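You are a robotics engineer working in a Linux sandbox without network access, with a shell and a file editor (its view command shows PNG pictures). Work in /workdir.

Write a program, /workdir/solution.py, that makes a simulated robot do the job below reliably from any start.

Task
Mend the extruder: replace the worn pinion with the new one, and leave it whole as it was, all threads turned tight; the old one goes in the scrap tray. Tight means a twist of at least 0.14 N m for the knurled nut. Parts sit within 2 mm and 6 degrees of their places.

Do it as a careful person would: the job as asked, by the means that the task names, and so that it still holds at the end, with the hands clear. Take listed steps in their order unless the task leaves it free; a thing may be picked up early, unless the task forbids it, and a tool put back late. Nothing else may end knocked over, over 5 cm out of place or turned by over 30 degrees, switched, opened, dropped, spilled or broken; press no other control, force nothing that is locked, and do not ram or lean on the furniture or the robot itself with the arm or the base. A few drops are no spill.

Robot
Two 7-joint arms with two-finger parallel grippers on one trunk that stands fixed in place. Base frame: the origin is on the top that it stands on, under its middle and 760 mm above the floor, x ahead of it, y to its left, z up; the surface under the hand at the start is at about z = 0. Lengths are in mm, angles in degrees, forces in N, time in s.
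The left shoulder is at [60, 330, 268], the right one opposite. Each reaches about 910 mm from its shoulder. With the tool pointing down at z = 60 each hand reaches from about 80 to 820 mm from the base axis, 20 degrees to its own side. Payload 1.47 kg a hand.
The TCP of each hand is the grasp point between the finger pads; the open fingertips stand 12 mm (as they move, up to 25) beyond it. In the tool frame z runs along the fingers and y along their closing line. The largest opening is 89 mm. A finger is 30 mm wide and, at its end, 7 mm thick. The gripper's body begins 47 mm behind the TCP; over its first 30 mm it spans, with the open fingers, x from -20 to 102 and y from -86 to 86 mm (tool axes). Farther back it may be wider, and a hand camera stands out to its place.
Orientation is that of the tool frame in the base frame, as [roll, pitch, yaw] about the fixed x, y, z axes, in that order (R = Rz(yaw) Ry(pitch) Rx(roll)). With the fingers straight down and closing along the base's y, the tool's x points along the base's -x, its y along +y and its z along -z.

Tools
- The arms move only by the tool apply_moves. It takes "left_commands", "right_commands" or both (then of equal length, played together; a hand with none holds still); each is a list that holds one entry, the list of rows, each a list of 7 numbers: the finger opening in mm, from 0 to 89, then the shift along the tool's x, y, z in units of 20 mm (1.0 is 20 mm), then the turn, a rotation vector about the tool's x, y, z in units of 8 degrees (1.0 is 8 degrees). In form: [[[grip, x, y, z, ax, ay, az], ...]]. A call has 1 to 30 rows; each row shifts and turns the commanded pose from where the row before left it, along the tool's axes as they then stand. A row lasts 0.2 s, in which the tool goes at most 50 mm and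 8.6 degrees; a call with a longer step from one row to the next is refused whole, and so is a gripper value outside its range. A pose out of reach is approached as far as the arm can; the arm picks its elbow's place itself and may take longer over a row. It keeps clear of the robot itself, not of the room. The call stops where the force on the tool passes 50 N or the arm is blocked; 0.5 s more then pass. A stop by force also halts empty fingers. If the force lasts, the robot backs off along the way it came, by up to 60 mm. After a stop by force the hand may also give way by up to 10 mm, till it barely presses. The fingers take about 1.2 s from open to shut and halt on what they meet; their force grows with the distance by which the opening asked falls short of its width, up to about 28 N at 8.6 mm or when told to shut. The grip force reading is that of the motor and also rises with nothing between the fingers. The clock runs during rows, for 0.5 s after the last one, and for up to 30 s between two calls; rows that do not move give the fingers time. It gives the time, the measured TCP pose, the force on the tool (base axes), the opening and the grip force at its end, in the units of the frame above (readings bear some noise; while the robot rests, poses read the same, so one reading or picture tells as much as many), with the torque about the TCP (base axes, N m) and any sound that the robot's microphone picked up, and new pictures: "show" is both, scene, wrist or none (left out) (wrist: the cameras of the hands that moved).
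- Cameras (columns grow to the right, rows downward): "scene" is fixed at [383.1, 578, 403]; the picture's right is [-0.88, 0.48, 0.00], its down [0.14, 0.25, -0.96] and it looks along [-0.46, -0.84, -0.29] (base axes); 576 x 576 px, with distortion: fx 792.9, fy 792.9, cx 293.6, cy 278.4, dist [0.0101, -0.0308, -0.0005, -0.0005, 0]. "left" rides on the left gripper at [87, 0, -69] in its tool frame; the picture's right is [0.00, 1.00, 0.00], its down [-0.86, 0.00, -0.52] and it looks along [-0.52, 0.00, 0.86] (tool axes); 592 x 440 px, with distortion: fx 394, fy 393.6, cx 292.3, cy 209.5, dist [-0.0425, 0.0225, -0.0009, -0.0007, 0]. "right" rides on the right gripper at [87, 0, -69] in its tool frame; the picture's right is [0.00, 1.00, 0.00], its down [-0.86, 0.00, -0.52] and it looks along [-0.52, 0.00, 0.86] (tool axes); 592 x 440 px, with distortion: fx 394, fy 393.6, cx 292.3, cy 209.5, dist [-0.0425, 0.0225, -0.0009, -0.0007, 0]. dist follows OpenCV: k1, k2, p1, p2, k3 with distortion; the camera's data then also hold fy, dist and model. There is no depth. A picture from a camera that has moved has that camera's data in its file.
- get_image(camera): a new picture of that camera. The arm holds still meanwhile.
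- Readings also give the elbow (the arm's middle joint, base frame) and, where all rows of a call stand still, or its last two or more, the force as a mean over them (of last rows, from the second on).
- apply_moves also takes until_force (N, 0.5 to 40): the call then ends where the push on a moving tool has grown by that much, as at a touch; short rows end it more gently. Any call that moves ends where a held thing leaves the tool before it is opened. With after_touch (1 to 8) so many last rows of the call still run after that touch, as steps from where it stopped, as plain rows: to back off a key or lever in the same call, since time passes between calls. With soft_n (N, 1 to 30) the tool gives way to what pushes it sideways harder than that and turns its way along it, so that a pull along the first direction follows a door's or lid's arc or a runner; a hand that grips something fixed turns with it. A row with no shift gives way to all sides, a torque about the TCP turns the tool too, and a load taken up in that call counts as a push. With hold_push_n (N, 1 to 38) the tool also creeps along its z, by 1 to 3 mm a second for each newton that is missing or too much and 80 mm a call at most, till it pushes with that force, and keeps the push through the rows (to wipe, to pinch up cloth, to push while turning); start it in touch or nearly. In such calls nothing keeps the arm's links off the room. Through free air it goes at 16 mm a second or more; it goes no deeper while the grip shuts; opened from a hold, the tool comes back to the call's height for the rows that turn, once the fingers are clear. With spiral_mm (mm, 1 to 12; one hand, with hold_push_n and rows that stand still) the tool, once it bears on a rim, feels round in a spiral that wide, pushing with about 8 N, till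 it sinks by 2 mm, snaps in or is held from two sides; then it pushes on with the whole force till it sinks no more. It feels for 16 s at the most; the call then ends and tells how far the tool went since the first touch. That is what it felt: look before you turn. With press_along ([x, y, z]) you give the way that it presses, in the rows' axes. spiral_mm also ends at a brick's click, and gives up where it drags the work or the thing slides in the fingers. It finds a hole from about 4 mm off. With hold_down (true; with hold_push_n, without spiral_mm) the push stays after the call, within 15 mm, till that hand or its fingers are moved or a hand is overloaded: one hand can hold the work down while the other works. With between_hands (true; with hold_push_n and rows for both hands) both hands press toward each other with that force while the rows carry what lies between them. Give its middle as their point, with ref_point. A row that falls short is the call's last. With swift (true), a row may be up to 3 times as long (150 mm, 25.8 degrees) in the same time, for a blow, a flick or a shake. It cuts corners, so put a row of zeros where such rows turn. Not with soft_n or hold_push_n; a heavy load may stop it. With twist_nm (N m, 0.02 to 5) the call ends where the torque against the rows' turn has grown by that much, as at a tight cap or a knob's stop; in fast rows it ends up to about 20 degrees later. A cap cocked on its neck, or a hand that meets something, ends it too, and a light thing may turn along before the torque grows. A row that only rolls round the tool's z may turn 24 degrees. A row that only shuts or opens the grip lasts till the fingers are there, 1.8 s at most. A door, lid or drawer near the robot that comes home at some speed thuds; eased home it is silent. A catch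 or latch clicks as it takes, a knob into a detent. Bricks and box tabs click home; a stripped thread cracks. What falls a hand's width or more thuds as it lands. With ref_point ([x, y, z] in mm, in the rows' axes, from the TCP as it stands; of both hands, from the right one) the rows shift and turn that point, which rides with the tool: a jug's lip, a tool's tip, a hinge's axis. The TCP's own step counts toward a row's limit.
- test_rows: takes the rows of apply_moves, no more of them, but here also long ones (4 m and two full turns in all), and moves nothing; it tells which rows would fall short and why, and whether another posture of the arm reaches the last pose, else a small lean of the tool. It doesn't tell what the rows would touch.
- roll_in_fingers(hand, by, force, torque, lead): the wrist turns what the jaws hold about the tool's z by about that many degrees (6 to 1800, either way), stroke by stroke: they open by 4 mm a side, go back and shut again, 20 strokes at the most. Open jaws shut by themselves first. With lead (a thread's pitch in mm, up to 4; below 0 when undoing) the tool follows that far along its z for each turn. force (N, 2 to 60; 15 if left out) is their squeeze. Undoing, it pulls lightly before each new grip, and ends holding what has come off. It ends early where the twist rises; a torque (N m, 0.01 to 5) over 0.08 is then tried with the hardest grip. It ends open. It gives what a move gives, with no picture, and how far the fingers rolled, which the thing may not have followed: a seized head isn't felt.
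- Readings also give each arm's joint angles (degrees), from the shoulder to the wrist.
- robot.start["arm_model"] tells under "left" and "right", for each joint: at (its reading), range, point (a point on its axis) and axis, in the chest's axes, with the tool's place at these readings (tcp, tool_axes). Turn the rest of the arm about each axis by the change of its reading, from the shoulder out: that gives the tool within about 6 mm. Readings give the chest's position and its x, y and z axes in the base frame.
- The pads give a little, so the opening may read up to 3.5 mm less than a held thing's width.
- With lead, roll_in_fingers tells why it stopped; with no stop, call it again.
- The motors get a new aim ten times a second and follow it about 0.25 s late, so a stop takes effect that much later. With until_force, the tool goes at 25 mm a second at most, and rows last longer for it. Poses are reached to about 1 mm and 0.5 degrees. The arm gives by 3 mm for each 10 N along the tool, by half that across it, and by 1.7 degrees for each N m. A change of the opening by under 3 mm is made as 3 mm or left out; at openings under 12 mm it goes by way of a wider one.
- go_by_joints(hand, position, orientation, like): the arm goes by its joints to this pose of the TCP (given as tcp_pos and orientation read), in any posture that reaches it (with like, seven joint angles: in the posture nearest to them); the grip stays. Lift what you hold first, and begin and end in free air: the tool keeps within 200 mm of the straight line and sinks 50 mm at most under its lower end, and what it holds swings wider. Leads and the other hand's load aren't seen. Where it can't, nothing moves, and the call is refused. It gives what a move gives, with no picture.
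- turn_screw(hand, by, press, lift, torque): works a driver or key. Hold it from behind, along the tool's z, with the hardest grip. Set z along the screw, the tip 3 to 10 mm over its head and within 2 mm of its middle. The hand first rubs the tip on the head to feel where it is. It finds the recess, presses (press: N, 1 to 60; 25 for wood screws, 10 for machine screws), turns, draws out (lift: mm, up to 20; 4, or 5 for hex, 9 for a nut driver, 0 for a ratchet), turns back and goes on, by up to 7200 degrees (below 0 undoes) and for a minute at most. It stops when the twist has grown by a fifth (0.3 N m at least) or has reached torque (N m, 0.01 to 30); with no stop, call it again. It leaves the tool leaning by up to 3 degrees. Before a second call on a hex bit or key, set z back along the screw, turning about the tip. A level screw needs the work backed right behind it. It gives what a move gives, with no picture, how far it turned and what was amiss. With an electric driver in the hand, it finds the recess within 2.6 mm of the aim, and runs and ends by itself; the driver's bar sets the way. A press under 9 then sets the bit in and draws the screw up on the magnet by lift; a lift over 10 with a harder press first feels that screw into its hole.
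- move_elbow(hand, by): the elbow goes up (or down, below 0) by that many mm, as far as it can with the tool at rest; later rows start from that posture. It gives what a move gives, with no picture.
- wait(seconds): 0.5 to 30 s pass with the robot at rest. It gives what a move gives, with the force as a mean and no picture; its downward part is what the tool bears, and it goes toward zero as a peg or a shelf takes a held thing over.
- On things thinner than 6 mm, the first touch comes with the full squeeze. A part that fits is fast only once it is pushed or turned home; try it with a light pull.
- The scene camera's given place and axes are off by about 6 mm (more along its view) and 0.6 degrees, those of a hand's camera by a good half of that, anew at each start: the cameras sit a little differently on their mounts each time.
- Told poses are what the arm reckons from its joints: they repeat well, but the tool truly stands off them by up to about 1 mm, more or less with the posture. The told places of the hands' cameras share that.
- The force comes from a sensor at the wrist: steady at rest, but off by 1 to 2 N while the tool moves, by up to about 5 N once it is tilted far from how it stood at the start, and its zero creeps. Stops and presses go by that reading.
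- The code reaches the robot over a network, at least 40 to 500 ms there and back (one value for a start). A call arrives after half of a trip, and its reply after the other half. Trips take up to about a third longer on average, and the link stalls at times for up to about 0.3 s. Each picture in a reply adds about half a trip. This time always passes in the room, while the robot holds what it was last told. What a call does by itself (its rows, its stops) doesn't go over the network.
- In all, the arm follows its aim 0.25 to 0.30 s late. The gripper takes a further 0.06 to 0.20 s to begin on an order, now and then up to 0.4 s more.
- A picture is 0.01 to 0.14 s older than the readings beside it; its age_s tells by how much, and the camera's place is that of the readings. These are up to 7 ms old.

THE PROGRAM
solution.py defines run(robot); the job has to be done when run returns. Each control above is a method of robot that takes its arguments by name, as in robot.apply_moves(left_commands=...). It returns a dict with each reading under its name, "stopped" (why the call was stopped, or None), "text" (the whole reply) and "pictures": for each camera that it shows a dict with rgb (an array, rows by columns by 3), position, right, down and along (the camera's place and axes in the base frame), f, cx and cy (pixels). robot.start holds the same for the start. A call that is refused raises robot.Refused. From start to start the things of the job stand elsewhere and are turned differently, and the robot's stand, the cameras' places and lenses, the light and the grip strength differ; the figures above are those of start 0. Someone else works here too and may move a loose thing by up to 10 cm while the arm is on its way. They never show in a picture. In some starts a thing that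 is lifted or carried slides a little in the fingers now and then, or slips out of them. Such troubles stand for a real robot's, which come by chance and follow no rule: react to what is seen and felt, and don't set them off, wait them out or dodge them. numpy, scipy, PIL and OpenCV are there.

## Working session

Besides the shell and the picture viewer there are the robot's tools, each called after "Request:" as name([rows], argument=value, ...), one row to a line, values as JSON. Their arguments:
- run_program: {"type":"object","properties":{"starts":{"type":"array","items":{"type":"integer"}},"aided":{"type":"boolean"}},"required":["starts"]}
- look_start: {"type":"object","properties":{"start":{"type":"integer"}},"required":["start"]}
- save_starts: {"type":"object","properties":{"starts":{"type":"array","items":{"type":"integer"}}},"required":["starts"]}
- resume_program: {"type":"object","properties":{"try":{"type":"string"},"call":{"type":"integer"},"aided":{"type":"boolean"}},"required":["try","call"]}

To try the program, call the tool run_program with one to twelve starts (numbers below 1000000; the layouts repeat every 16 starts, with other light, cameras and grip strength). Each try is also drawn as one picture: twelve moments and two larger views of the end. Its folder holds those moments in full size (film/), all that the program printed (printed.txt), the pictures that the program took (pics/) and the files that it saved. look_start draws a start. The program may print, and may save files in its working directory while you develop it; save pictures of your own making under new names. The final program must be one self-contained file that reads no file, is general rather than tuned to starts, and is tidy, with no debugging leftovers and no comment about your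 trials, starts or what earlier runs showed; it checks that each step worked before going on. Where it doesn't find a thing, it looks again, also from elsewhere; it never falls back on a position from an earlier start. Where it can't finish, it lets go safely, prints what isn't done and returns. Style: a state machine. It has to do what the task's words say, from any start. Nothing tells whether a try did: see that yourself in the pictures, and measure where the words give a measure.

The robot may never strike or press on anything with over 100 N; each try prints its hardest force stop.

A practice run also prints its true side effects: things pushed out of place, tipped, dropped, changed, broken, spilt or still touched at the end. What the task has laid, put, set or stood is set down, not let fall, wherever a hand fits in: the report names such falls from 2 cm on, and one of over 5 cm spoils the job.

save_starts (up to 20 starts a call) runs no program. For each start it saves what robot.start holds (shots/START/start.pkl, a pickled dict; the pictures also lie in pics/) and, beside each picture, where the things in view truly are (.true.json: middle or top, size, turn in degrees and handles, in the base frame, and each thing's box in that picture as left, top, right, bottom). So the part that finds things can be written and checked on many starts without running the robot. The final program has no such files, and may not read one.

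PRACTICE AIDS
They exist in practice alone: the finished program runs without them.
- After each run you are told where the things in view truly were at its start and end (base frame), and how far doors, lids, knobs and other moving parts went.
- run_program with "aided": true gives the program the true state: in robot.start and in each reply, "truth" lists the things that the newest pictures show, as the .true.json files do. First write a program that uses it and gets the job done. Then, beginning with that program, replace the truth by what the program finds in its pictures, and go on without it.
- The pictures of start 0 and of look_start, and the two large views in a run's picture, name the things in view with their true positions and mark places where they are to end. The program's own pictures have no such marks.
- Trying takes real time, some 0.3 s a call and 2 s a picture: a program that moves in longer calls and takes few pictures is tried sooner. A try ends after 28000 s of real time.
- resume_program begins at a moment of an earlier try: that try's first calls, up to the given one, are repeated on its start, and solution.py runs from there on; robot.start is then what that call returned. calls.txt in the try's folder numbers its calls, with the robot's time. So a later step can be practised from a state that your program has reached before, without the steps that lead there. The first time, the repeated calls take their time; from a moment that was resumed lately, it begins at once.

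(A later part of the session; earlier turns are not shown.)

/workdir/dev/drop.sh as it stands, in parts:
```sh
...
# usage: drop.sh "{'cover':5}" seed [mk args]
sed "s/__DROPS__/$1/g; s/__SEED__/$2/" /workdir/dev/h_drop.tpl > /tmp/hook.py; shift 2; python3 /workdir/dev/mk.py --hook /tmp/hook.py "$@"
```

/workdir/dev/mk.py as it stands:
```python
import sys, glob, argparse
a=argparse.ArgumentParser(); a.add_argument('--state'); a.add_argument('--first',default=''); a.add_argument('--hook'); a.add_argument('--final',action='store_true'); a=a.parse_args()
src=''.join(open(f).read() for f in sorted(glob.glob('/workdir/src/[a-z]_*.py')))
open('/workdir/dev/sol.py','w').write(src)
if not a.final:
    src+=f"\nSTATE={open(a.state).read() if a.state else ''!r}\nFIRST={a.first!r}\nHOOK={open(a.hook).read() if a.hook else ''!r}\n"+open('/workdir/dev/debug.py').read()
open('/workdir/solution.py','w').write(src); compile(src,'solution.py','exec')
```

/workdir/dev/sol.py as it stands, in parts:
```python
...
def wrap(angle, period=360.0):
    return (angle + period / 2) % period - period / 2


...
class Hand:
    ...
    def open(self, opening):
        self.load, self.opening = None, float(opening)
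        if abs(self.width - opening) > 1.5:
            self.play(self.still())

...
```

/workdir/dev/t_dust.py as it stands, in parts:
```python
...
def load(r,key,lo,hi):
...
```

```bash
cd /workdir && sed "s/__DROPS__/{'new pinion':3,'worn pinion':2}/g; s/__SEED__/7/" dev/h_drop.tpl > /tmp/hook.py && cat >> /tmp/hook.py <<'E'
_w = way_to_teeth; _once = [True]
def way_to_teeth(v, m):
    flip = 180 * _once[0]; _once[0] = False
    return wrap(_w(v, m) + flip)
E
python3 dev/mk.py --hook /tmp/hook.py
```

```text
(no output)
```

Request:
run_program(starts=[20,128,139,141], aided=true)

```text
start 20: the program ran to its end; ended at 2210 s after 1500 calls; force stops 0; side effects: none; picture: runs/037_start20/film.png
truly, at the start (base frame, mm): idler roller middle [132.0, -36.0, 58.0], turned -90.0 degrees; extruder cover middle [132.0, -23.0, 72.0], turned -90.0 degrees; knurled nut middle [132.0, 7.0, 83.0], turned -90.0 degrees; knurled nut middle [132.0, -53.0, 83.0], turned -90.0 degrees; worn pinion middle [132.0, -20.0, 59.0], turned -90.0 degrees; scrap top [107.0, -147.0, 4.0], turned -54.0 degrees; bench power supply volts dial middle [394.0, -238.0, 62.0], turned to 0.0 degrees (shut 0.0, open 270.0); bench power supply power switch middle [398.0, -300.0, 64.0], turned to -12.0 degrees (shut -12.0, open 12.0); test cradle clamp middle [300.0, -193.0, 87.0], turned to 105.0 degrees (shut 0.0, open 105.0); bench power supply middle [481.0, -260.0, 75.0], turned -90.0 degrees; black banana plug middle [343.0, -240.0, 33.0], turned -90.0 degrees; red banana plug middle [343.0, -280.0, 33.0], turned -90.0 degrees; black test lead middle [362.0, -199.0, 15.0]; red test lead middle [361.0, -321.0, 15.0]; cell charger test button middle [440.0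, -125.0, 38.0], slid to -0.0 (shut 0.0, open 3.0); test cradle middle [305.0, -260.0, 16.0], turned -90.0 degrees
truly, at the end (base frame, mm): idler roller middle [132.0, -36.0, 58.0], turned -90.0 degrees; pinion middle [209.0, -64.0, 9.0], turned -16.0 degrees; extruder cover middle [184.0, 79.0, 4.0], turned 75.0 degrees; knurled nut middle [279.0, -31.0, 7.0], turned -120.0 degrees; knurled nut middle [201.0, -13.0, 7.0], turned 15.0 degrees; worn pinion middle [109.0, -4.0, 59.0], turned -86.0 degrees; scrap top [107.0, -147.0, 4.0], turned -54.0 degrees; soldering station power switch middle [310.0, 196.0, 59.0], turned to -12.0 degrees (shut -12.0, open 12.0); solder reel middle [262.0, 140.0, 36.0], turned -90.0 degrees; extruder body middle [132.0, -23.0, 45.0], turned -90.0 degrees; soldering station heat dial middle [306.0, 234.0, 28.0], turned to 0.0 degrees (shut 0.0, open 180.0); driver board middle [255.0, 40.0, 4.0], turned -82.0 degrees; soldering station middle [374.0, 240.0, 45.0], turned -90.0 degrees; plywood tag middle [345.0, 30.0, 3.0], turned -96.0 degrees; heat gun middle [325.0, -735.0, 97.0], turned -90.0 degrees; lithium cell middle [248.0, -81.0, 9.0], turned -85.0 degrees
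truly, parts that move: bench power supply volts dial turns from 0 (shut) to 270 (open) degrees: 0 at the start, 0 to 0 on the way, 0 at the end; bench power supply power switch turns from -12 (shut) to 12 (open) degrees: -12 at the start, -12 to -12 on the way, -12 at the end; test cradle clamp turns from 0 (shut) to 105 (open) degrees: 105 at the start, 105 to 105 on the way, 105 at the end; cell charger test button slides from 0 (shut) to 3 (open) mm: -0 at the start, -0 to -0 on the way, -0 at the end; small monitor power switch turns from -12 (shut) to 12 (open) degrees: -12 at the start, -12 to -12 on the way, -12 at the end; soldering station power switch turns from -12 (shut) to 12 (open) degrees: -12 at the start, -12 to -12 on the way, -12 at the end; charger front sprung contact slides from 0 (shut) to 7 (open) mm: -0 at the start, -0 to -0 on the way, -0 at the end; charger rear sprung contact slides from 0 (shut) to 7 (open) mm: -0 at the start, -0 to -0 on the way, -0 at the end

start 128: the program ran to its end; ended at 972 s after 522 calls; force stops 0; side effects: ex worn was dropped, not set down; picture: runs/037_start128/film.png
truly, at the start (base frame, mm): idler roller middle [132.0, -86.0, 58.0], turned -90.0 degrees; pinion middle [199.0, -37.0, 9.0], turned 158.0 degrees; extruder cover middle [132.0, -73.0, 72.0], turned -90.0 degrees; knurled nut middle [132.0, -43.0, 83.0], turned -90.0 degrees; knurled nut middle [132.0, -103.0, 83.0], turned -90.0 degrees; worn pinion middle [132.0, -70.0, 59.0], turned -90.0 degrees; charger front sprung contact middle [485.0, -112.0, 32.0], slid to -0.0 (shut 0.0, open 7.0); cell charger test button middle [440.0, -175.0, 38.0], slid to -0.0 (shut 0.0, open 3.0); test cradle clamp middle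 [300.0, -243.0, 87.0], turned to 105.0 degrees (shut 0.0, open 105.0); plywood tag middle [345.0, -20.0, 3.0], turned -96.0 degrees; charger rear sprung contact middle [525.0, -112.0, 32.0], slid to -0.0 (shut 0.0, open 7.0); lithium cell middle [311.0, -141.0, 9.0], turned -85.0 degrees; cell charger middle [485.0, -145.0, 21.0], turned -90.0 degrees; drill charging dock middle [485.0, -5.0, 12.0], turned -90.0 degrees; cell charger power switch middle [445.0, -197.0, 16.0], turned to -12.0 degrees (shut -12.0, open 12.0); driver board middle [255.0, -10.0, 4.0], turned -82.0 degrees
truly, at the end (base frame, mm): idler roller middle [131.0, -87.0, 58.0], turned -90.0 degrees; pinion middle [199.0, -37.0, 9.0], turned 158.0 degrees; extruder cover middle [176.0, 37.0, 4.0], turned 87.0 degrees; knurled nut middle [59.0, -121.0, 7.0], turned -135.0 degrees; knurled nut middle [198.0, -83.0, 7.0], turned 19.0 degrees; worn pinion middle [161.0, -10.0, 8.0], turned 84.0 degrees; extruder body middle [132.0, -73.0, 45.0], turned -90.0 degrees; lithium cell middle [248.0, -131.0, 9.0], turned -85.0 degrees; driver board middle [274.0, -20.0, 4.0], turned -96.0 degrees; flux brush middle [215.0, -210.0, 10.0], turned -90.0 degrees; solder reel middle [262.0, 90.0, 36.0], turned -90.0 degrees; lithium cell middle [311.0, -141.0, 9.0], turned -85.0 degrees; scrap tray middle [51.0, -197.0, 11.0], turned -80.0 degrees; test cradle clamp middle [300.0, -243.0, 87.0], turned to 105.0 degrees (shut 0.0, open 105.0); plywood tag middle [345.0, -20.0, 3.0], turned -96.0 degrees; heat gun middle [325.0, -785.0, 97.0], turned -90.0 degrees
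truly, parts that move: charger front sprung contact slides from 0 (shut) to 7 (open) mm: -0 at the start, -0 to -0 on the way, -0 at the end; cell charger test button slides from 0 (shut) to 3 (open) mm: -0 at the start, -0 to -0 on the way, -0 at the end; test cradle clamp turns from 0 (shut) to 105 (open) degrees: 105 at the start, 105 to 105 on the way, 105 at the end; charger rear sprung contact slides from 0 (shut) to 7 (open) mm: -0 at the start, -0 to -0 on the way, -0 at the end; cell charger power switch turns from -12 (shut) to 12 (open) degrees: -12 at the start, -12 to -12 on the way, -12 at the end; soldering station power switch turns from -12 (shut) to 12 (open) degrees: -12 at the start, -12 to -12 on the way, -12 at the end; soldering station heat dial turns from 0 (shut) to 180 (open) degrees: 0 at the start, 0 to 0 on the way, 0 at the end

start 139: the program ran to its end; ended at 1286 s after 1500 calls; force stops 0; side effects: ex worn on the floor; station power was changed; picture: runs/037_start139/film.png
truly, at the start (base frame, mm): idler roller middle [132.0, -86.0, 58.0], turned -90.0 degrees; pinion middle [245.0, -65.0, 9.0], turned 126.0 degrees; extruder cover middle [132.0, -73.0, 72.0], turned -90.0 degrees; knurled nut middle [132.0, -43.0, 83.0], turned -90.0 degrees; knurled nut middle [132.0, -103.0, 83.0], turned -90.0 degrees; worn pinion middle [132.0, -70.0, 59.0], turned -90.0 degrees; charger front sprung contact middle [485.0, -112.0, 32.0], slid to -0.0 (shut 0.0, open 7.0); plywood tag middle [345.0, -20.0, 3.0], turned -96.0 degrees; cell charger test button middle [440.0, -175.0, 38.0], slid to -0.0 (shut 0.0, open 3.0); drill charging dock middle [485.0, -5.0, 12.0], turned -90.0 degrees; charger rear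 sprung contact middle [525.0, -112.0, 32.0], slid to -0.0 (shut 0.0, open 7.0); test cradle clamp middle [300.0, -243.0, 87.0], turned to 105.0 degrees (shut 0.0, open 105.0); soldering station power switch middle [310.0, 146.0, 59.0], turned to -12.0 degrees (shut -12.0, open 12.0); cell charger middle [485.0, -145.0, 21.0], turned -90.0 degrees; lithium cell middle [311.0, -141.0, 9.0], turned -85.0 degrees; bench power supply power switch middle [398.0, -350.0, 64.0], turned to -12.0 degrees (shut -12.0, open 12.0)
truly, at the end (base frame, mm): idler roller middle [132.0, -86.0, 58.0], turned -88.0 degrees; pinion middle [245.0, -65.0, 9.0], turned 126.0 degrees; extruder cover middle [178.0, 42.0, 4.0], turned -165.0 degrees; knurled nut middle [201.0, -17.0, 7.0], turned 126.0 degrees; knurled nut middle [204.0, -112.0, 7.0], turned 2.0 degrees; worn pinion middle [-327.0, -770.0, -751.0], turned -25.0 degrees; extruder body middle [132.0, -73.0, 45.0], turned -90.0 degrees; scrap tray middle [77.0, -201.0, 11.0], turned -101.0 degrees; lithium cell middle [248.0, -131.0, 9.0], turned -85.0 degrees; flux brush middle [215.0, -210.0, 10.0], turned -90.0 degrees; driver board middle [256.0, -10.0, 4.0], turned -83.0 degrees; solder reel middle [262.0, 90.0, 36.0], turned -90.0 degrees; lithium cell middle [311.0, -141.0, 9.0], turned -85.0 degrees; heat gun middle [325.0, -785.0, 97.0], turned -90.0 degrees; test cradle clamp middle [300.0, -243.0, 87.0], turned to 105.0 degrees (shut 0.0, open 105.0); plywood tag middle [345.0, -20.0, 3.0], turned -96.0 degrees
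truly, parts that move: charger front sprung contact slides from 0 (shut) to 7 (open) mm: -0 at the start, -0 to -0 on the way, -0 at the end; cell charger test button slides from 0 (shut) to 3 (open) mm: -0 at the start, -0 to -0 on the way, -0 at the end; charger rear sprung contact slides from 0 (shut) to 7 (open) mm: -0 at the start, -0 to -0 on the way, -0 at the end; test cradle clamp turns from 0 (shut) to 105 (open) degrees: 105 at the start, 105 to 105 on the way, 105 at the end; soldering station power switch turns from -12 (shut) to 12 (open) degrees: -12 at the start, -12 to 12 on the way, 12 at the end; bench power supply power switch turns from -12 (shut) to 12 (open) degrees: -12 at the start, -12 to -12 on the way, -12 at the end; soldering station heat dial turns from 0 (shut) to 180 (open) degrees: 0 at the start, 0 to 0 on the way, 0 at the end

start 141: the program ran to its end; ended at 1713 s after 1249 calls; force stops 0; side effects: none; picture: runs/037_start141/film.png
truly, at the start (base frame, mm): idler roller middle [132.0, -36.0, 58.0], turned -90.0 degrees; extruder cover middle [132.0, -23.0, 72.0], turned -90.0 degrees; knurled nut middle [132.0, 7.0, 83.0], turned -90.0 degrees; knurled nut middle [132.0, -53.0, 83.0], turned -90.0 degrees; worn pinion middle [132.0, -20.0, 59.0], turned -90.0 degrees; scrap top [62.0, -179.0, 4.0], turned -75.0 degrees; small monitor power switch middle [565.0, 145.0, 109.0], turned to -12.0 degrees (shut -12.0, open 12.0); test cradle clamp middle [300.0, -193.0, 87.0], turned to 105.0 degrees (shut 0.0, open 105.0); bench power supply volts dial middle [394.0, -238.0, 62.0], turned to 0.0 degrees (shut 0.0, open 270.0); bench power supply power switch middle [398.0, -300.0, 64.0], turned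 to -12.0 degrees (shut -12.0, open 12.0); bench power supply middle [481.0, -260.0, 75.0], turned -90.0 degrees; black banana plug middle [343.0, -240.0, 33.0], turned -90.0 degrees; red banana plug middle [343.0, -280.0, 33.0], turned -90.0 degrees; black test lead middle [362.0, -199.0, 15.0]; cell charger test button middle [440.0, -125.0, 38.0], slid to -0.0 (shut 0.0, open 3.0); red test lead middle [361.0, -321.0, 15.0]
truly, at the end (base frame, mm): idler roller middle [132.0, -36.0, 58.0], turned -89.0 degrees; pinion middle [132.0, -20.0, 59.0], turned -56.0 degrees; extruder cover middle [179.0, 91.0, 4.0], turned 15.0 degrees; knurled nut middle [278.0, -31.0, 7.0], turned 45.0 degrees; knurled nut middle [161.0, -145.0, 7.0], turned 31.0 degrees; worn pinion middle [64.0, -178.0, 12.0], turned 45.0 degrees; scrap top [62.0, -179.0, 4.0], turned -75.0 degrees; solder reel middle [262.0, 140.0, 36.0], turned -90.0 degrees; extruder body middle [132.0, -23.0, 45.0], turned -90.0 degrees; driver board middle [255.0, 40.0, 4.0], turned -82.0 degrees; soldering station power switch middle [310.0, 196.0, 59.0], turned to -12.0 degrees (shut -12.0, open 12.0); soldering station heat dial middle [306.0, 234.0, 28.0], turned to 0.0 degrees (shut 0.0, open 180.0); plywood tag middle [345.0, 30.0, 3.0], turned -96.0 degrees; lithium cell middle [248.0, -81.0, 9.0], turned -85.0 degrees; lithium cell middle [311.0, -91.0, 9.0], turned -85.0 degrees; soldering station middle [374.0, 240.0, 45.0], turned -90.0 degrees
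truly, parts that move: small monitor power switch turns from -12 (shut) to 12 (open) degrees: -12 at the start, -12 to -12 on the way, -12 at the end; test cradle clamp turns from 0 (shut) to 105 (open) degrees: 105 at the start, 105 to 105 on the way, 105 at the end; bench power supply volts dial turns from 0 (shut) to 270 (open) degrees: 0 at the start, 0 to 0 on the way, 0 at the end; bench power supply power switch turns from -12 (shut) to 12 (open) degrees: -12 at the start, -12 to -12 on the way, -12 at the end; cell charger test button slides from 0 (shut) to 3 (open) mm: -0 at the start, -0 to -0 on the way, -0 at the end; charger rear sprung contact slides from 0 (shut) to 7 (open) mm: -0 at the start, -0 to -0 on the way, -0 at the end; charger front sprung contact slides from 0 (shut) to 7 (open) mm: -0 at the start, -0 to -0 on the way, -0 at the end; soldering station power switch turns from -12 (shut) to 12 (open) degrees: -12 at the start, -12 to -12 on the way, -12 at the end
```

```bash
cd /workdir; python3 dev/drops.py 037 | cut -c1-400; for r in 20 128 139 141; do echo == $r; tail -n 12 runs/037_start$r/log.txt | cut -c1-200; done
```

```text
037_start128

  call 198 t 397.6 DROP worn wornp[227,41,9]100/0 I+L C+ 
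  call 247 t 486.0 DROP worn wornp[161,-7,8]83/90 I+L C- C- C- C- C- C- 
      !!341 on_scrap_worn Trouble('the worn pinion could not be picked up') C- 
      !!359 on_scrap_worn Blocked("the hand was stopped on its way: stopped in row 6 (left hand): the force on the tool ch C- C- 
      !!387 on_scrap_worn Blocked("the hand was stopped on its way: stopped in row 7 (left hand): the force on the tool ch C- C- 
      !!413 on_scrap_worn Blocked("the hand was stopped on its way: stopped in row 6 (left hand): the force on the tool ch C- 
      !!430 on_scrap_worn Blocked("the hand was stopped on its way: stopped in row 6 (left hand): the force on the tool ch 
      !!436 on_scrap_worn Blocked("the hand was stopped on its way: stopped in row 6 (left hand): the force on the tool ch C- 
      !!453 on_scrap_worn Blocked("the hand was stopped on its way: stopped in row 6 (left hand): the force on the tool ch C- 
      !!469 on_scrap_worn Blocked("the hand was stopped on its way: stopped in row 7 (left hand): the force on the tool ch 
      !!475 on_scrap_worn Blocked("the hand was stopped on its way: stopped in row 6 (left hand): the force on the tool ch C- C- C- 
      !!511 on_scrap_worn Blocked("the hand was stopped on its way: stopped in row 7 (left hand): the force on the tool ch 
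      !!517 on_scrap_worn Blocked("the hand was stopped on its way: stopped in row 6 (left hand): the force on the tool ch 
      !!521 on_scrap_worn Blocked("the hand was stopped on its way: stopped in row 9 (left hand): the force on the tool ch 
037_start139

  call 435 t 607.9 DROP worn wornp[121,-65,58]-6/90 I+L C- C- 
      !!486 on_scrap_worn Blocked("the hand was stopped on its way: stopped in row 2 (left hand): the force on the tool ch 
      !!495 on_scrap_worn Blocked("the hand was stopped on its way: stopped in row 2 (left hand): the force on the tool ch C- C- 
      !!523 on_scrap_worn Blocked("the hand was stopped on its way: stopped in row 2 (left hand): the force on the tool ch C- C- C- C- C- C- 
      !!580 on_scrap_worn Trouble('the worn pinion could not be picked up') C- 
      !!600 on_scrap_worn Blocked("the hand was stopped on its way: stopped in row 2 (left hand): the force on the tool ch 
      !!605 on_scrap_worn Blocked("the hand was stopped on its way: stopped in row 7 (left hand): the force on the tool ch C- C- C- C- 
      !!654 on_scrap_worn Blocked("the hand was stopped on its way: stopped in row 2 (left hand): the force on the tool ch C- 
      !!668 on_scrap_worn Blocked("the hand was stopped on its way: stopped in row 7 (left hand): the force on the tool ch C- C- C- C- C- 
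      !!721 on_scrap_worn Blocked("the hand was stopped on its way: stopped in row 7 (left hand): the force on the tool ch 
      !!730 on_scrap_worn Blocked("the hand was stopped on its way: stopped in row 2 (left hand): the force on the tool ch C- C- C- C- C- 
      !!780 on_scrap_worn Blocked("the hand was stopped on its way: stopped in row 8 (left hand): the force on the tool ch C- C- C- C- I-L I-L I-L I-L I-L 
      !!1456 on_scrap_worn SystemError('call cap') 
037_start141

  call 405 t 542.4 DROP worn wornp[205,6,8]83/90 I+L C- C- C+ 
  call 467 t 662.3 DROP worn wornp[207,-42,8]93/90 I+L C+ 
  call 532 t 784.0 DROP new pinion[148,-21,59]78/0 I+ C- C- C- C- C- C- 
      !!605 on_retrieve Trouble('the new pinion could not be picked up') C- C+ I+ C+ 
  call 657 t 1008.5 DROP new pinion[102,7,58]97/92 I+L C+ I+L C+ I+ C+ 
  call 753 t 1176.4 DROP new I+ C+ pinion[129,-112,9]-19/180 I+L C+ I+L C+ I+ C+ S+ 
037_start20

  call 328 t 661.7 DROP worn wornp[108,-5,59]-85/0 I+L 
      !!360 on_scrap_worn Blocked("the hand was stopped on its way: stopped in row 7 (left hand): the force on the tool ch C- I-L I-L I-L I-L 
      !!499 on_scrap_worn Trouble('the worn pinion is not to be found') I+L C- I-L I-L I-L I-L I-L I-L 
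      !!864 on_scrap_worn Trouble('the worn pinion is not to be found') I+L C- 
      !!904 on_scrap_worn Blocked("the hand was stopped on its way: stopped in row 2 (left hand): the force on the tool ch C- I-L I-L I-L I-L I-L 
      !!1185 on_scrap_worn Trouble('the worn pinion is not to be found') I-L I+L C- I-L I-L I-L I-L 
      !!1493 on_scrap_worn SystemError('call cap') 
== 20
  File "solution.py", line 1015, in route
    if hand.reaches([*way, *then], opening):
       ~~~~~~~~~~~~^^^^^^^^^^^^^^^^^^^^^^^^
  File "solution.py", line 722, in reaches
    return "left hand would fall short" not in self.robot.test_rows(left_commands=[rows])
                                               ~~~~~~~~~~~~~~~~~~~~^^^^^^^^^^^^^^^^^^^^^^
  File "solution.py", line 1814, in call
    if s.n > CAP: raise SystemError('call cap')
                  ^^^^^^^^^^^^^^^^^^^^^^^^^^^^^
SystemError: call cap

mount [ 2.5  2.3 -0.9  0.2  0.1 -0.4] end 2204.2
== 128
== on_scrap_worn call 518 t 962.7
  choose [20] 28.00 60 -> [P([159.5 -18.2  29.5] 82 15) [P([171.2 -13.6 130. ] -8 0) P([157.4 -33.6 130. ] 82 15) P([157.4 -33.6  87.5] 82 15)]]
    520 966.9 T1 15 [158.5, -34.7, 130.1] [179.9, -14.9, 82.0] F [0.7, 0.2, 0.7] Tz 0.04 w 27.9 J7 164.0   
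    521 969.5  9 [157.2, -33.2, 96.0] [-180.0, -14.9, 81.9] F [0.7, 0.6, 1.4] Tz 0.03 w 27.9 J7 167.7 {'until_force': 7}  stopped in row 9 (left hand): the force on the tool changed by as much as was 
!! pick Blocked("the hand was stopped on its way: stopped in row 9 (left hand): the force on the tool changed by as much as was asked; the commanded pose now lies on the row's line, as far along as th
!! on_scrap_worn Blocked("the hand was stopped on its way: stopped in row 9 (left hand): the force on the tool changed by as much as was asked; the commanded pose now lies on the row's line, as far al
Setback while trying to put the worn pinion in the scrap tray: the hand was stopped on its way: stopped in row 9 (left hand): the force on the tool changed by as much as was asked; the commanded pose 
== on_give_up call 521 t 969.5
    522 971.8  7 [154.6, -53.9, 173.5] [-179.7, -15.0, 81.8] F [0.6, 0.4, 0.5] Tz 0.03 w 27.9 J7 163.3   
Not done: put the worn pinion in the scrap tray; fit the new pinion; fit the cover; fit and tighten the nuts; check the work.
  on_give_up -> State.DONE
mount [-0.2  0.7 -3.1  0.  -0.2  0.2] end 971.8
== 139
  File "solution.py", line 1015, in route
    if hand.reaches([*way, *then], opening):
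       ~~~~~~~~~~~~^^^^^^^^^^^^^^^^^^^^^^^^
  File "solution.py", line 722, in reaches
    return "left hand would fall short" not in self.robot.test_rows(left_commands=[rows])
                                               ~~~~~~~~~~~~~~~~~~~~^^^^^^^^^^^^^^^^^^^^^^
  File "solution.py", line 1814, in call
    if s.n > CAP: raise SystemError('call cap')
                  ^^^^^^^^^^^^^^^^^^^^^^^^^^^^^
SystemError: call cap

mount [ 3.8  1.3 -0.7 -0.  -0.2  0. ] end 1283.0
== 141
== on_give_up call 1242 t 1698.4
  choose [80] 42.00 35 <cover [178.3  91.4   3.2] -165.1 hold [ 0.4 -0.1 22.3]>  -> [P([179.4  92.2  26.3] -165 0) [P([179.   91.3  41.5] -165 0) P([179.4  92.2  61.3] -165 0) P([179.4  92.2  61.3] -1
    1244 1701.9 T4 4 [179.9, 93.2, 60.8] [-180.0, 0.0, -165.1] F [-0.8, -0.1, -0.2] Tz 0.02 w 30.1 J7 53.5   
    1245 1704.0  6 [179.1, 91.8, 35.4] [179.9, 0.0, -165.1] F [-0.7, 0.0, -0.1] Tz 0.02 w 30.1 J7 45.8 {'until_force': 7}  
    1246 1706.3  12 [179.1, 91.2, 29.1] [-180.0, 0.0, -165.1] F [-0.5, 0.0, 0.4] Tz 0.02 w 30.1 J7 43.9 {'until_force': 3.0}  stopped in row 7 (left hand): the force on the tool changed by as much as 
    1247 1707.9  1 [179.0, 91.2, 29.1] [179.9, 0.0, -165.1] F [-0.7, -0.1, -0.1] Tz 0.02 w 41.6 J7 43.9   
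    1248 1710.0  6 [179.4, 91.8, 89.1] [-179.7, -0.1, -165.1] F [-0.8, -0.1, -0.1] Tz 0.03 w 41.6 J7 64.2   
  lower <cover [178.7  91.    0. ] -165.2 hold [ 0.4 -0.1 22.3]> P([179.4  92.2  26.3] -165 0) [P([179.   91.3  41.5] -165 0) P([179.4  92.2  61.3] -165 0) P([179.4  92.2  61.3] -165 0)] 42.00 -> None
    1249 1712.4  7 [179.6, 92.2, 168.8] [179.9, 0.0, -165.1] F [-0.6, 0.0, -0.1] Tz 0.02 w 41.6 J7 55.6   
Not done: fit the cover; fit and tighten the nuts; check the work.
  on_give_up -> State.DONE
mount [-2.2 -0.7  1.7  0.2  0.4  0.4] end 1712.4
```

```bash
cd /workdir && grep -n "^Setback\|^== on_fit_cover\|slide_on" runs/037_start141/log.txt | cut -c1-220; grep -n "on_fit_cover" runs/037_start141/log.txt | head -2
```

```text
244:Setback while trying to take off the cover: the cover slipped out of the fingers
291:Setback while trying to put the worn pinion in the scrap tray: the worn pinion slipped out of the fingers (hook)
383:Setback while trying to put the worn pinion in the scrap tray: the worn pinion slipped out of the fingers (hook)
475:Setback while trying to fit the new pinion: the new pinion slipped out of the fingers (hook)
602:Setback while trying to retrieve a part that is not in its place: the new pinion could not be picked up
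681:Setback while trying to fit the new pinion: the new pinion slipped out of the fingers (hook)
806:Setback while trying to fit the new pinion: the new pinion slipped out of the fingers (hook)
970:  slide_on <new pinion [132.1 -19.4  50. ] -75.7 hold [-0.8 -0.4 24. ]> [132.7 -19.6  50. ] 72.20 -90.32 -> True
977:== on_fit_cover call 1076 t 1480.5
998:!! slide_on Trouble('there is no clear way for the arm')
1000:Setback while trying to fit the cover: there is no clear way for the arm
1015:== on_fit_cover call 1108 t 1524.5
1034:!! slide_on Trouble('there is no clear way for the arm')
1036:Setback while trying to fit the cover: there is no clear way for the arm
1051:== on_fit_cover call 1132 t 1556.2
1070:!! slide_on Trouble('there is no clear way for the arm')
1072:Setback while trying to fit the cover: there is no clear way for the arm
1087:== on_fit_cover call 1156 t 1587.9
1106:!! slide_on Trouble('there is no clear way for the arm')
1108:Setback while trying to fit the cover: there is no clear way for the arm
1123:== on_fit_cover call 1180 t 1618.9
1142:!! slide_on Trouble('there is no clear way for the arm')
1144:Setback while trying to fit the cover: there is no clear way for the arm
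1159:== on_fit_cover call 1204 t 1650.6
1178:!! slide_on Trouble('there is no clear way for the arm')
1180:Setback while trying to fit the cover: there is no clear way for the arm
1195:== on_fit_cover call 1228 t 1682.4
1214:!! slide_on Trouble('there is no clear way for the arm')
1216:Setback while trying to fit the cover: there is no clear way for the arm
977:== on_fit_cover call 1076 t 1480.5
999:!! on_fit_cover Trouble('there is no clear way for the arm')
```

```bash
cd /workdir && sed -n '977,1000p' runs/037_start141/log.txt | cut -c1-260; sed -n '225,275p' runs/037_start141/log.txt | grep -v "^    [0-9p]" | cut -c1-200
```

```text
== on_fit_cover call 1076 t 1480.5
    1077 1482.9  1 [131.4, -21.1, 132.3] [179.8, 0.4, -90.3] F [-0.9, 0.1, 0.2] Tz 0.01 w 41.9 J7 126.0   
  choose [42] 42.00 60 -> [P([178.5  82.   26.5] -89 0) [P([131.4 -21.1 132.3] -90 -0) P([178.5  82.  120. ] -89 0) P([178.5  82.   86.5] -89 0)]]
    1082 1485.9 T4 2 [131.4, -21.1, 132.3] [179.8, 0.4, -90.3] F [-0.8, 0.2, 0.1] Tz 0.01 w 41.9 J7 126.0   
    1083 1492.8  30 [178.6, 83.0, 86.8] [-179.8, 0.0, -89.3] F [-0.8, 0.0, 0.2] Tz 0.02 w 41.9 J7 112.9 {'until_force': 7}  
    pic 1084 cover[178,82,4]91/0 knurle[278,-31,7]45/0 knurle[161,-145,7]31/0 wornp[64,-178,12]45/90 body[132,-23,45]-90/0
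  sight <cover [177.7  82.3   0. ] -89.2 hold [-0.9 -0.3 22.5]>  -> True
    1085 1495.8  7 [177.9, 82.6, 52.3] [-179.9, 0.1, -88.9] F [-0.6, 0.0, 0.1] Tz 0.02 w 41.9 J7 109.1 {'until_force': 7}  
    pic 1086 cover[178,82,4]91/0 knurle[278,-31,7]45/0 knurle[161,-145,7]31/0 wornp[64,-178,12]45/90 body[132,-23,45]-90/0
  sight <cover [178.4  82.8   0. ] -89.2 hold [-0.9 -0.3 22.5]>  -> True
    1087 1497.8  2 [178.5, 82.6, 44.8] [179.8, -0.4, -89.4] F [-0.6, 0.2, -0.1] Tz 0.02 w 41.9 J7 106.6 {'until_force': 7}  
    1088 1500.3  8 [177.9, 82.6, 26.1] [-179.9, 0.1, -89.3] F [-0.7, 0.2, 0.1] Tz 0.02 w 41.9 J7 103.2 {'until_force': 4.0}  
    1089 1502.0  1 [178.0, 82.6, 26.1] [-179.9, 0.0, -89.3] F [-0.7, 0.2, 0.3] Tz 0.01 w 30.1 J7 103.2   
    1090 1503.9  5 [178.3, 82.7, 28.8] [-179.9, 0.0, -89.3] F [-0.6, 0.0, -0.1] Tz 0.02 w 30.1 J7 103.8   
  pulls_back 3 -1.10 -> False
  close_on <cover [178.4  82.8   0. ] -89.2 hold [-0.2 -0.  22.1]> P([178.4  82.8  26.5] -89 0) 42.00 -> True
    pic 1091 cover[178,82,7]91/0 knurle[278,-31,7]45/0 knurle[161,-145,7]31/0 wornp[64,-178,12]45/90 body[132,-23,45]-90/0
  sight <cover [178.4  83.1   2.7] -89.2 hold [-0.2 -0.  22.1]>  -> True
  check_hold <cover [178.4  83.1   2.7] -89.2 hold [-0.4 -0.  22.1]> -> 0.17
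    1092 1506.1  3 [178.5, 82.5, 41.7] [-179.9, 0.0, -89.4] F [-0.6, 0.1, -0.1] Tz 0.01 w 30.1 J7 106.4   
  pick <cover [178.4  83.1   2.7] -89.2 hold [-0.4 -0.  22.1]> -> P([178.4  82.8  26.5] -89 0)
!! slide_on Trouble('there is no clear way for the arm')
!! on_fit_cover Trouble('there is no clear way for the arm')
Setback while trying to fit the cover: there is no clear way for the arm
  sight <cover [132.2 -23.8  68. ] 89.9 hold [ 0.   0.  22.5]>  3 -> True
  confirm <cover [132.2 -23.8  68. ] 89.9 hold [ 0.   0.  22.5]> 3 -> True
  close_on <cover [132.2 -23.8  68. ] 89.9 hold [ 0.2  0.  22.5]> P([132.2 -23.8  94.5] -90 0) 42.00 -> True
  sight <cover [132.7 -22.6  68. ] 89.7 hold [ 0.2  0.  22.5]>  -> True
  check_hold <cover [132.7 -22.6  68. ] 89.7 hold [-0.9 -0.3 22.5]> -> 1.22
  pulls_back 3 -0.60 -> False
  choose [70] 42.00 35 <cover [132.7 -22.6  68. ] 89.7 hold [-0.9 -0.3 22.5]>  -> [P([177.3  80.9  26.5] 90 0) [P([131.8 -24.4 130. ] -90 -0) P([177.3  80.9 130. ] 90 0) P([177.3  80.9  61.5] 90 0)]]
!! lower Slipped('the cover slipped out of the fingers')
!! on_lift_cover Slipped('the cover slipped out of the fingers')
Setback while trying to take off the cover: the cover slipped out of the fingers
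== on_recover call 372 t 485.0
  on_recover -> State.RETRIEVE
== on_retrieve call 374 t 488.3
  choose [60] 22.00 0.00 -> [P([177.3  79.3 165.9] 90 0) [P([177.3  81.9 170.1] 90 -0) P([177.3  79.3 165.9] 90 0) P([177.3  79.3 165.9] 90 0)]]
  choose [60] 22.00 0.00 -> [P([151.   95.9 163.1] -30 10) [P([177.6  78.9 165.1] 90 0) P([151.   95.9 163.1] -30 10) P([151.   95.9 163.1] -30 10)]]
  choose [60] 22.00 0.00 -> [P([178.6  81.5 165.9] -150 0) [P([150.5  95.7 163.4] -30 10) P([178.6  81.5 165.9] -150 0) P([178.6  81.5 165.9] -150 0)]]
  guesses <cover [177.3  80.8 106.9] 89.7 hold [-0.9 -0.3 22.5]> [  ] [0.00] [177.3  80.8 106.9] -> [[178.2  83.4   0. ] [179.3  80.8   0. ] [249.3 156.8  60. ]]
  choose [60] 22.00 0.00 -> [P([204.6  98.6  94. ] -150 0) [P([178.9  81.9 165.9] -150 -0) P([204.6  98.6  94. ] -150 0) P([204.6  98.6  94. ] -150 0)]]
  sight <cover [177.5  82.4   0. ] -89.3 hold [-0.9 -0.3 22.5]>  -> True
  choose [60] 22.00 0.00 -> [P([151.1  97.7  94. ] -30 0) [P([204.6  98.3  94.3] -150 0) P([151.1  97.7  94. ] -30 0) P([151.1  97.7  94. ] -30 0)]]
  sight <cover [178.7  82.4   0. ] -89.2 hold [-0.9 -0.3 22.5]>  -> True
  inspect <cover [178.1  82.4   0. ] -89.2 hold [-0.9 -0.3 22.5]> [178.2  83.4   0. ] -> True
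  find <cover [178.1  82.4   0. ] -89.2 hold [-0.9 -0.3 22.5]> [  ] [0.00] [[132.6 -35.6  50. ]] -> None
  choose [42] 42.00 60 <cover [178.1  82.4   0. ] -89.2 hold [-0.9 -0.3 22.5]> -> [P([178.1  82.4  26.5] 91 0) [P([151.9  97.6  93.8] -30 -0) P([178.1  82.4  86.5] 91 0) P([178.1  82.4  86.5] 91 0)]]
  on_retrieve -> State.SCRAP_WORN
== on_scrap_worn call 392 t 517.3
```

```bash
cd /workdir && grep -h "slide_on <cover" runs/0{14,21,23,24,25,26,29,31,32,33}_*/log.txt 2>/dev/null | awk '{print $(NF-2), $NF}' | awk '{printf "%d %s\n", ($1>0?$1+10:$1-10)/20*20, $2}' | awk '{k=int($1/30)*30; c[k" "$2]++} END{for(k in c) print k, c[k]}' | sort -n; grep -l "no clear way" runs/*/log.txt; python3 - <<'E'
import pickle
s=pickle.load(open('/workdir/shots/0/start.pkl','rb'))
print([j['range'] for j in s['arm_model']['left']['joints']] if 'joints' in s['arm_model']['left'] else s['arm_model']['left'])
E
grep -h -B14 "slide_on <cover.* \(89\|90\)\.[0-9]* -> True" runs/033_*/log.txt | grep J7 | awk '{for(i=1;i<=NF;i++) if($i=="J7") print $(i+1)}' | sort -n | awk 'NR<4{print} {a[NR]=$0} END{print a[NR-2],a[NR-1],a[NR]}'
```

```text
-270 True 1
-90 False 3
-90 True 15
90 True 3
270 False 2
270 True 8
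runs/037_start141/log.txt
{'at': [34.84, 12.29, 7.89, 82.73, -1.66, 85.08, -137.3], 'range': [[-175.0, 175.0], [-116.0, 118.0], [-175.0, 175.0], [-3.0, 181.0], [-175.0, 175.0], [-95.0, 178.0], [-175.0, 175.0]], 'point': [[60.0, 330.0, 0.0], [60.0, 330.0, 0.0], [111.2, 294.4, 286.3], [148.8, 259.4, 275.3], [406.0, 25.2, 323.2], [406.0, 25.2, 323.2], [461.8, -26.4, 226.2]], 'axis': [[0.0, 0.0, -1.0], [0.5712, 0.8208, 0.0], [-0.1747, 0.1216, -0.9771], [0.676, 0.7364, -0.0292], [-0.7323, 0.6756, 0.0855], [0.6781, 0.735, -0.0004], [0.0, 0.0005, 1.0]], 'slides': [False, False, False, False, False, False, False], 'tcp': [461.8, -26.4, 76.4], 'tool_axes': [[-1.0, -0.0002, 0.0], [-0.0002, 1.0, -0.0005], [0.0, -0.0005, -1.0]]}
-103.4
90.0
137.1
152.5 153.4 155.6
```

```bash
cd /workdir && grep -H "slide_on <cover" runs/0*/log.txt | awk '{v=$(NF-2); if (v>0 && v<180 || v<-180) print $1,$(NF-2),$NF}' | cut -c1-80; for f in $(grep -l "slide_on <cover" runs/03[23]*/log.txt); do echo $f $(grep -B8 "slide_on <cover" $f | grep J7 | grep -o "\] \[[-0-9., ]*\] F\|J7 [-0-9.]*" | paste - - | awk '{print $4,$NF}' | tail -1); done; python3 - <<'E'
import pickle,glob,json
for k in range(16):
    s=json.load(open(glob.glob(f'/workdir/shots/{k}/pics/*scene.true.json')[0])) if glob.glob(f'/workdir/shots/{k}/pics/*scene.true.json') else None
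    L=s if isinstance(s,list) else (s or {}).get('things',[])
    print(k,[(t['name'],t.get('centre',t.get('middle'))) for t in L if t['name'] in('worn pinion','extruder cover')])
E
```

```text
runs/021_start115/log.txt: 89.60 True
runs/033_start138/log.txt: 90.01 True
runs/033_start141/log.txt: 89.53 True
runs/033_start143/log.txt: -269.51 True
runs/032_start131/log.txt -89.5] 6.0
runs/032_start142/log.txt -90.1] -16.4
runs/032_start150/log.txt -89.5] -3.6
runs/032_start151/log.txt -89.8] 7.4
runs/032_start157/log.txt -89.5] -9.5
runs/032_start164/log.txt -89.3] 29.3
runs/033_start128/log.txt -89.1] 15.4
runs/033_start138/log.txt 90.1] 155.6
runs/033_start139/log.txt -89.4] -8.1
runs/033_start141/log.txt 89.4] 137.1
runs/033_start143/log.txt 90.3] 168.1
0 [('extruder cover', [132.0, -73.0, 72.0])]
1 [('extruder cover', [132.0, -23.0, 72.0]), ('worn pinion', [132.0, -20.0, 59.0])]
2 [('extruder cover', [132.0, -123.0, 72.0])]
3 [('extruder cover', [132.0, -23.0, 72.0]), ('worn pinion', [132.0, -20.0, 59.0])]
4 [('extruder cover', [132.0, -23.0, 72.0]), ('worn pinion', [132.0, -20.0, 59.0])]
5 [('extruder cover', [132.0, -23.0, 72.0]), ('worn pinion', [132.0, -20.0, 59.0])]
6 [('extruder cover', [132.0, -23.0, 72.0]), ('worn pinion', [132.0, -20.0, 59.0])]
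7 [('extruder cover', [132.0, -23.0, 72.0]), ('worn pinion', [132.0, -20.0, 59.0])]
8 [('extruder cover', [132.0, -23.0, 72.0]), ('worn pinion', [132.0, -20.0, 59.0])]
9 [('extruder cover', [132.0, -23.0, 72.0]), ('worn pinion', [132.0, -20.0, 59.0])]
10 [('extruder cover', [132.0, -23.0, 72.0]), ('worn pinion', [132.0, -20.0, 59.0])]
11 [('extruder cover', [132.0, -73.0, 72.0])]
12 [('extruder cover', [132.0, 27.0, 72.0]), ('worn pinion', [132.0, 30.0, 59.0])]
13 [('extruder cover', [132.0, -23.0, 72.0]), ('worn pinion', [132.0, -20.0, 59.0])]
14 [('extruder cover', [132.0, -23.0, 72.0]), ('worn pinion', [132.0, -20.0, 59.0])]
15 [('extruder cover', [132.0, -73.0, 72.0])]
```

```bash
cd /workdir && awk '/## DROP/{n++} n==2' runs/037_start128/log.txt | grep -v "^    pic\|choose \[60\]\|  sight" | cut -c1-250 | sed -n '14,62p'; cat dev/picn.py | head -20; cat dev/mont.py
```

```text
    261 511.0 T1 2 [167.0, -12.4, 205.9] [-179.8, -0.1, -150.1] F [0.3, -0.1, 0.6] Tz 0.0 w 22.0 J7 -77.7   
    262 516.6  24 [200.1, 18.0, 96.2] [179.8, -9.8, -150.1] F [0.1, -0.3, 0.6] Tz 0.0 w 22.0 J7 -98.9 {'until_force': 7}  
    263 517.9  2 [199.2, 17.1, 96.3] [179.8, -9.8, -150.1] F [0.3, -0.2, 0.7] Tz 0.0 w 22.0 J7 -98.8   
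    266 523.5 T1 20 [122.4, 15.4, 97.6] [179.6, -10.0, -29.7] F [0.0, -0.3, 0.8] Tz 0.01 w 22.0 J7 45.4   
    269 530.6 T1 27 [200.1, -29.1, 99.5] [179.9, -10.0, 150.2] F [0.3, -0.3, 0.9] Tz 0.0 w 22.0 J7 -149.4   
    270 531.7  1 [200.7, -27.8, 96.1] [179.9, -10.1, 149.9] F [0.0, -0.2, 0.5] Tz -0.01 w 22.0 J7 -149.8 {'until_force': 7}  
  inspect <worn pinion [161.  -7.   0.] -8.0 lying hold [-8.3  0.  22.1]> [161.  -6.   0.] -> True
  find <worn pinion [161.  -7.   0.] -8.0 lying hold [-8.3  0.  22.1]> [  ] [0.00 25.00 50.00] [[130.8 -86.2  50. ]] -> None
    282 539.0 T10 12 [101.2, -169.0, 185.8] [180.0, -20.0, -150.2] F [0.3, -0.1, 0.5] Tz -0.01 w 22.0 J7 -87.3   
  find_tray -> None
  on_retrieve -> State.SCRAP_WORN
== on_scrap_worn call 283 t 539.0
    284 540.7  1 [101.5, -169.1, 185.8] [-180.0, -20.0, -150.0] F [0.4, -0.3, 0.7] Tz -0.02 w 27.9 J7 -87.1   
  choose [20] 28.00 60 -> [P([162.5   3.9  26.5] 82 0) [P([ 101.5 -169.1  185.8] -150 20) P([162.5   3.9 120. ] 82 0) P([162.5   3.9  86.5] 82 0)]]
    286 542.5 T1 2 [101.5, -169.1, 185.8] [-180.0, -20.0, -150.0] F [0.4, -0.3, 0.7] Tz -0.02 w 27.9 J7 -87.1   
    287 549.3  30 [147.9, -35.8, 134.8] [179.7, -4.5, 28.6] F [-0.1, -0.3, 0.8] Tz 0.01 w 27.9 J7 109.0 {'until_force': 7}  
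    288 553.3  16 [162.4, 4.5, 86.3] [-179.9, 0.1, 82.0] F [0.1, -0.3, 0.7] Tz 0.01 w 27.9 J7 151.7 {'until_force': 7}  
    290 556.2  7 [163.2, 5.9, 52.7] [-179.9, 0.1, 82.0] F [0.1, -0.2, 0.7] Tz 0.01 w 27.9 J7 152.7 {'until_force': 7}  
    292 558.1  2 [162.4, 4.8, 44.6] [179.8, -0.2, 82.0] F [-0.1, -0.2, 1.0] Tz 0.01 w 27.9 J7 154.5 {'until_force': 7}  
    293 560.3  8 [162.5, 4.7, 32.8] [179.9, -0.1, 82.1] F [0.0, -0.4, 1.3] Tz 0.01 w 27.9 J7 155.2 {'until_force': 4.0}  stopped in row 7 (left hand): the force on the tool changed by as much as was asked; the commanded pose now lies on the row's lin
    294 562.0  4 [162.1, 5.6, 72.8] [179.9, -0.1, 82.0] F [0.0, -0.1, 0.6] Tz 0.0 w 27.9 J7 152.4   
  close_on <worn pinion [161.  -6.   0.] -8.0 lying hold [-8.3  0.  22.1]> P([162.5   4.9  26.5] 82 0) 28.00 -> False
  choose [20] 28.00 60 -> [P([161.5  -2.8  29.5] -98 15) [P([162.1   5.6  72.8] 82 0) P([163.6  12.6  87.5] -98 15) P([163.6  12.6  87.5] -98 15)]]
    297 569.5 T1 28 [164.2, 12.5, 87.8] [-180.0, -15.2, -97.9] F [-0.2, -0.7, 0.5] Tz 0.0 w 27.9 J7 -30.0   
    299 572.5  7 [162.2, 1.7, 54.3] [-180.0, -15.1, -98.3] F [-0.1, -0.4, 0.6] Tz 0.0 w 27.9 J7 -39.8 {'until_force': 7}  
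    301 574.5  2 [160.1, -0.0, 47.4] [180.0, -15.1, -97.9] F [0.0, -0.5, 0.7] Tz 0.0 w 27.9 J7 -43.1 {'until_force': 7}  
    302 576.8  8 [160.4, -4.4, 36.0] [-179.9, -15.1, -97.9] F [-0.4, -0.4, 1.3] Tz 0.01 w 27.9 J7 -57.5 {'until_force': 4.0}  stopped in row 8 (left hand): the force on the tool changed by as much as was asked; the commanded pose now lies on the row'
    303 578.4  4 [161.7, 7.3, 74.7] [179.7, -14.9, -98.2] F [-0.4, -0.5, 0.5] Tz 0.02 w 27.9 J7 -31.7   
  close_on <worn pinion [160.  -8.   0.] -8.0 lying hold [-8.3  0.  22.1]> P([160.5  -4.8  29.5] -98 15) 28.00 -> False
  choose [20] 28.00 60 -> [P([161.5   2.9  26.5] 82 0) [P([161.7   7.3  74.7] -98 15) P([161.5   2.9  86.5] 82 0) P([161.5   2.9  86.5] 82 0)]]
    306 586.0 T1 28 [161.2, 1.7, 86.3] [-179.9, 0.0, 82.1] F [-0.1, -0.2, 0.8] Tz 0.0 w 27.9 J7 153.1   
    308 589.0  7 [162.6, 3.0, 53.0] [-179.9, 0.0, 82.1] F [-0.1, -0.5, 0.5] Tz 0.01 w 27.9 J7 153.7 {'until_force': 7}  
    310 590.9  2 [161.9, 3.6, 44.1] [-179.9, 0.0, 82.0] F [-0.1, -0.4, 0.7] Tz 0.02 w 27.9 J7 154.1 {'until_force': 7}  
    311 593.1  8 [162.6, 2.9, 33.1] [-179.9, 0.0, 82.0] F [-0.1, -0.3, 1.2] Tz 0.01 w 27.9 J7 154.7 {'until_force': 4.0}  stopped in row 7 (left hand): the force on the tool changed by as much as was asked; the commanded pose now lies on the row's li
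    312 594.8  4 [161.2, 2.9, 73.1] [179.4, -0.2, 82.0] F [-0.3, -0.2, 0.5] Tz 0.0 w 27.9 J7 154.4   
  close_on <worn pinion [160.  -8.   0.] -8.0 lying hold [-8.3  0.  22.1]> P([161.5   2.9  26.5] 82 0) 28.00 -> False
  choose [20] 28.00 60 -> [P([161.5   2.9  26.5] -98 0) [P([161.2   2.9  73.1] 82 0) P([161.5   2.9  86.5] -98 0) P([161.5   2.9  86.5] -98 0)]]
    315 602.4 T1 28 [161.6, 2.5, 85.2] [179.9, 0.1, -98.3] F [0.0, -0.4, 0.5] Tz 0.0 w 27.9 J7 -24.2   
    317 605.4  7 [160.8, 2.1, 52.2] [179.6, -0.2, -97.8] F [0.1, -0.1, 0.3] Tz 0.0 w 27.9 J7 -25.3 {'until_force': 7}  
    319 607.3  2 [158.6, 3.7, 45.2] [-179.9, 0.2, -98.2] F [-0.2, -0.3, 0.5] Tz 0.0 w 27.9 J7 -24.1 {'until_force': 7}  
    320 609.5  8 [158.8, 3.2, 32.9] [-179.8, 0.2, -98.2] F [0.1, 0.0, 1.3] Tz 0.01 w 27.9 J7 -24.5 {'until_force': 4.0}  stopped in row 7 (left hand): the force on the tool changed by as much as was asked; the commanded pose now lies on the row's lin
    321 611.2  4 [158.9, 4.3, 72.8] [179.9, -0.3, -98.2] F [-0.1, -0.7, 0.3] Tz 0.01 w 27.9 J7 -24.4   
  close_on <worn pinion [157.  -7.   0.] -8.0 lying hold [-8.3  0.  22.1]> P([158.5   3.9  26.5] -98 0) 28.00 -> False
  choose [20] 28.00 60 -> [P([156.5 -10.2  29.5] 82 15) [P([158.9   4.3 130. ] -98 0) P([154.4 -25.6 130. ] 82 15) P([154.4 -25.6  87.5] 82 15)]]
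    324 618.7 T1 28 [154.8, -26.4, 130.1] [179.9, -15.2, 82.1] F [0.1, 0.0, 0.4] Tz 0.01 w 27.9 J7 163.4   
    325 621.4  9 [153.6, -26.1, 87.2] [179.9, -15.2, 82.0] F [0.2, 0.0, 0.3] Tz 0.02 w 27.9 J7 166.4 {'until_force': 7}  
    327 624.3  7 [159.6, -17.4, 54.6] [-179.8, -14.8, 82.0] F [0.2, 0.0, 0.6] Tz 0.01 w 27.9 J7 167.3 {'until_force': 7}  
    329 626.2  2 [159.9, -16.5, 46.9] [-179.8, -14.9, 81.9] F [0.1, 0.0, 0.3] Tz 0.01 w 27.9 J7 167.9 {'until_force': 7}  
    330 628.2  8 [160.7, -13.5, 38.1] [180.0, -15.2, 82.0] F [0.4, 0.5, 0.8] Tz 0.01 w 27.9 J7 169.0 {'until_force': 4.0}  stopped in row 6 (left hand): the force on the tool changed by as much as was asked; the commanded pose now lies on the row's l
"""picture files of the logged calls: picn.py RUN call..."""
import sys,re,glob
def pics(run):
    d=sorted(glob.glob(f'/workdir/runs/{run}*'))[0]
    ns=[int(l.split()[1]) for l in open(d+'/log.txt') if l.split()[:1]==['pic']]
    fs=sorted(glob.glob(d+'/pics/*_left.png'),key=lambda f:int(f.split('/')[-1].split('_')[0]))
    return dict(zip(ns,fs[len(fs)-len(ns):]))
if __name__=='__main__':
    P=pics(sys.argv[1]); print(*[P[int(n)] for n in sys.argv[2:]])
import sys
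from PIL import Image, ImageDraw
def mont(files, out, cols=2, crop=None, scale=1):
    ims=[]
    for f in files:
        im=Image.open(f).convert('RGB')
        if crop: im=im.crop(crop)
        if scale!=1: im=im.resize((int(im.width*scale),int(im.height*scale)),Image.LANCZOS)
        ImageDraw.Draw(im).text((3,3),'/'.join(f.split('/')[-3::2]),fill=(255,255,0))
        ims.append(im)
    w=max(i.width for i in ims); h=max(i.height for i in ims)
    m=Image.new('RGB',(w*cols,h*((len(ims)+cols-1)//cols)))
    for k,i in enumerate(ims): m.paste(i,((k%cols)*w,(k//cols)*h))
    m.save(out)
if __name__=='__main__':
    import argparse
    a=argparse.ArgumentParser(); a.add_argument('files',nargs='+'); a.add_argument('-o',default='/tmp/m.png'); a.add_argument('-c',type=int,default=2); a.add_argument('--crop'); a.add_argument('-s',type=float,default=1)
    a=a.parse_args(); mont(a.files,a.o,a.c,tuple(map(int,a.crop.split(','))) if a.crop else None,a.s)
```

```bash
cd /workdir && python3 dev/mont.py $(python3 dev/picn.py 037_start128 264 267 289 298) $(python3 dev/picn.py 037_start139 $(awk '/## DROP/{n++} n==1' runs/037_start139/log.txt | grep "^    pic" | awk 'NR==4||NR==5{print $2}')) -c 3
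```

```text
(no output)
```

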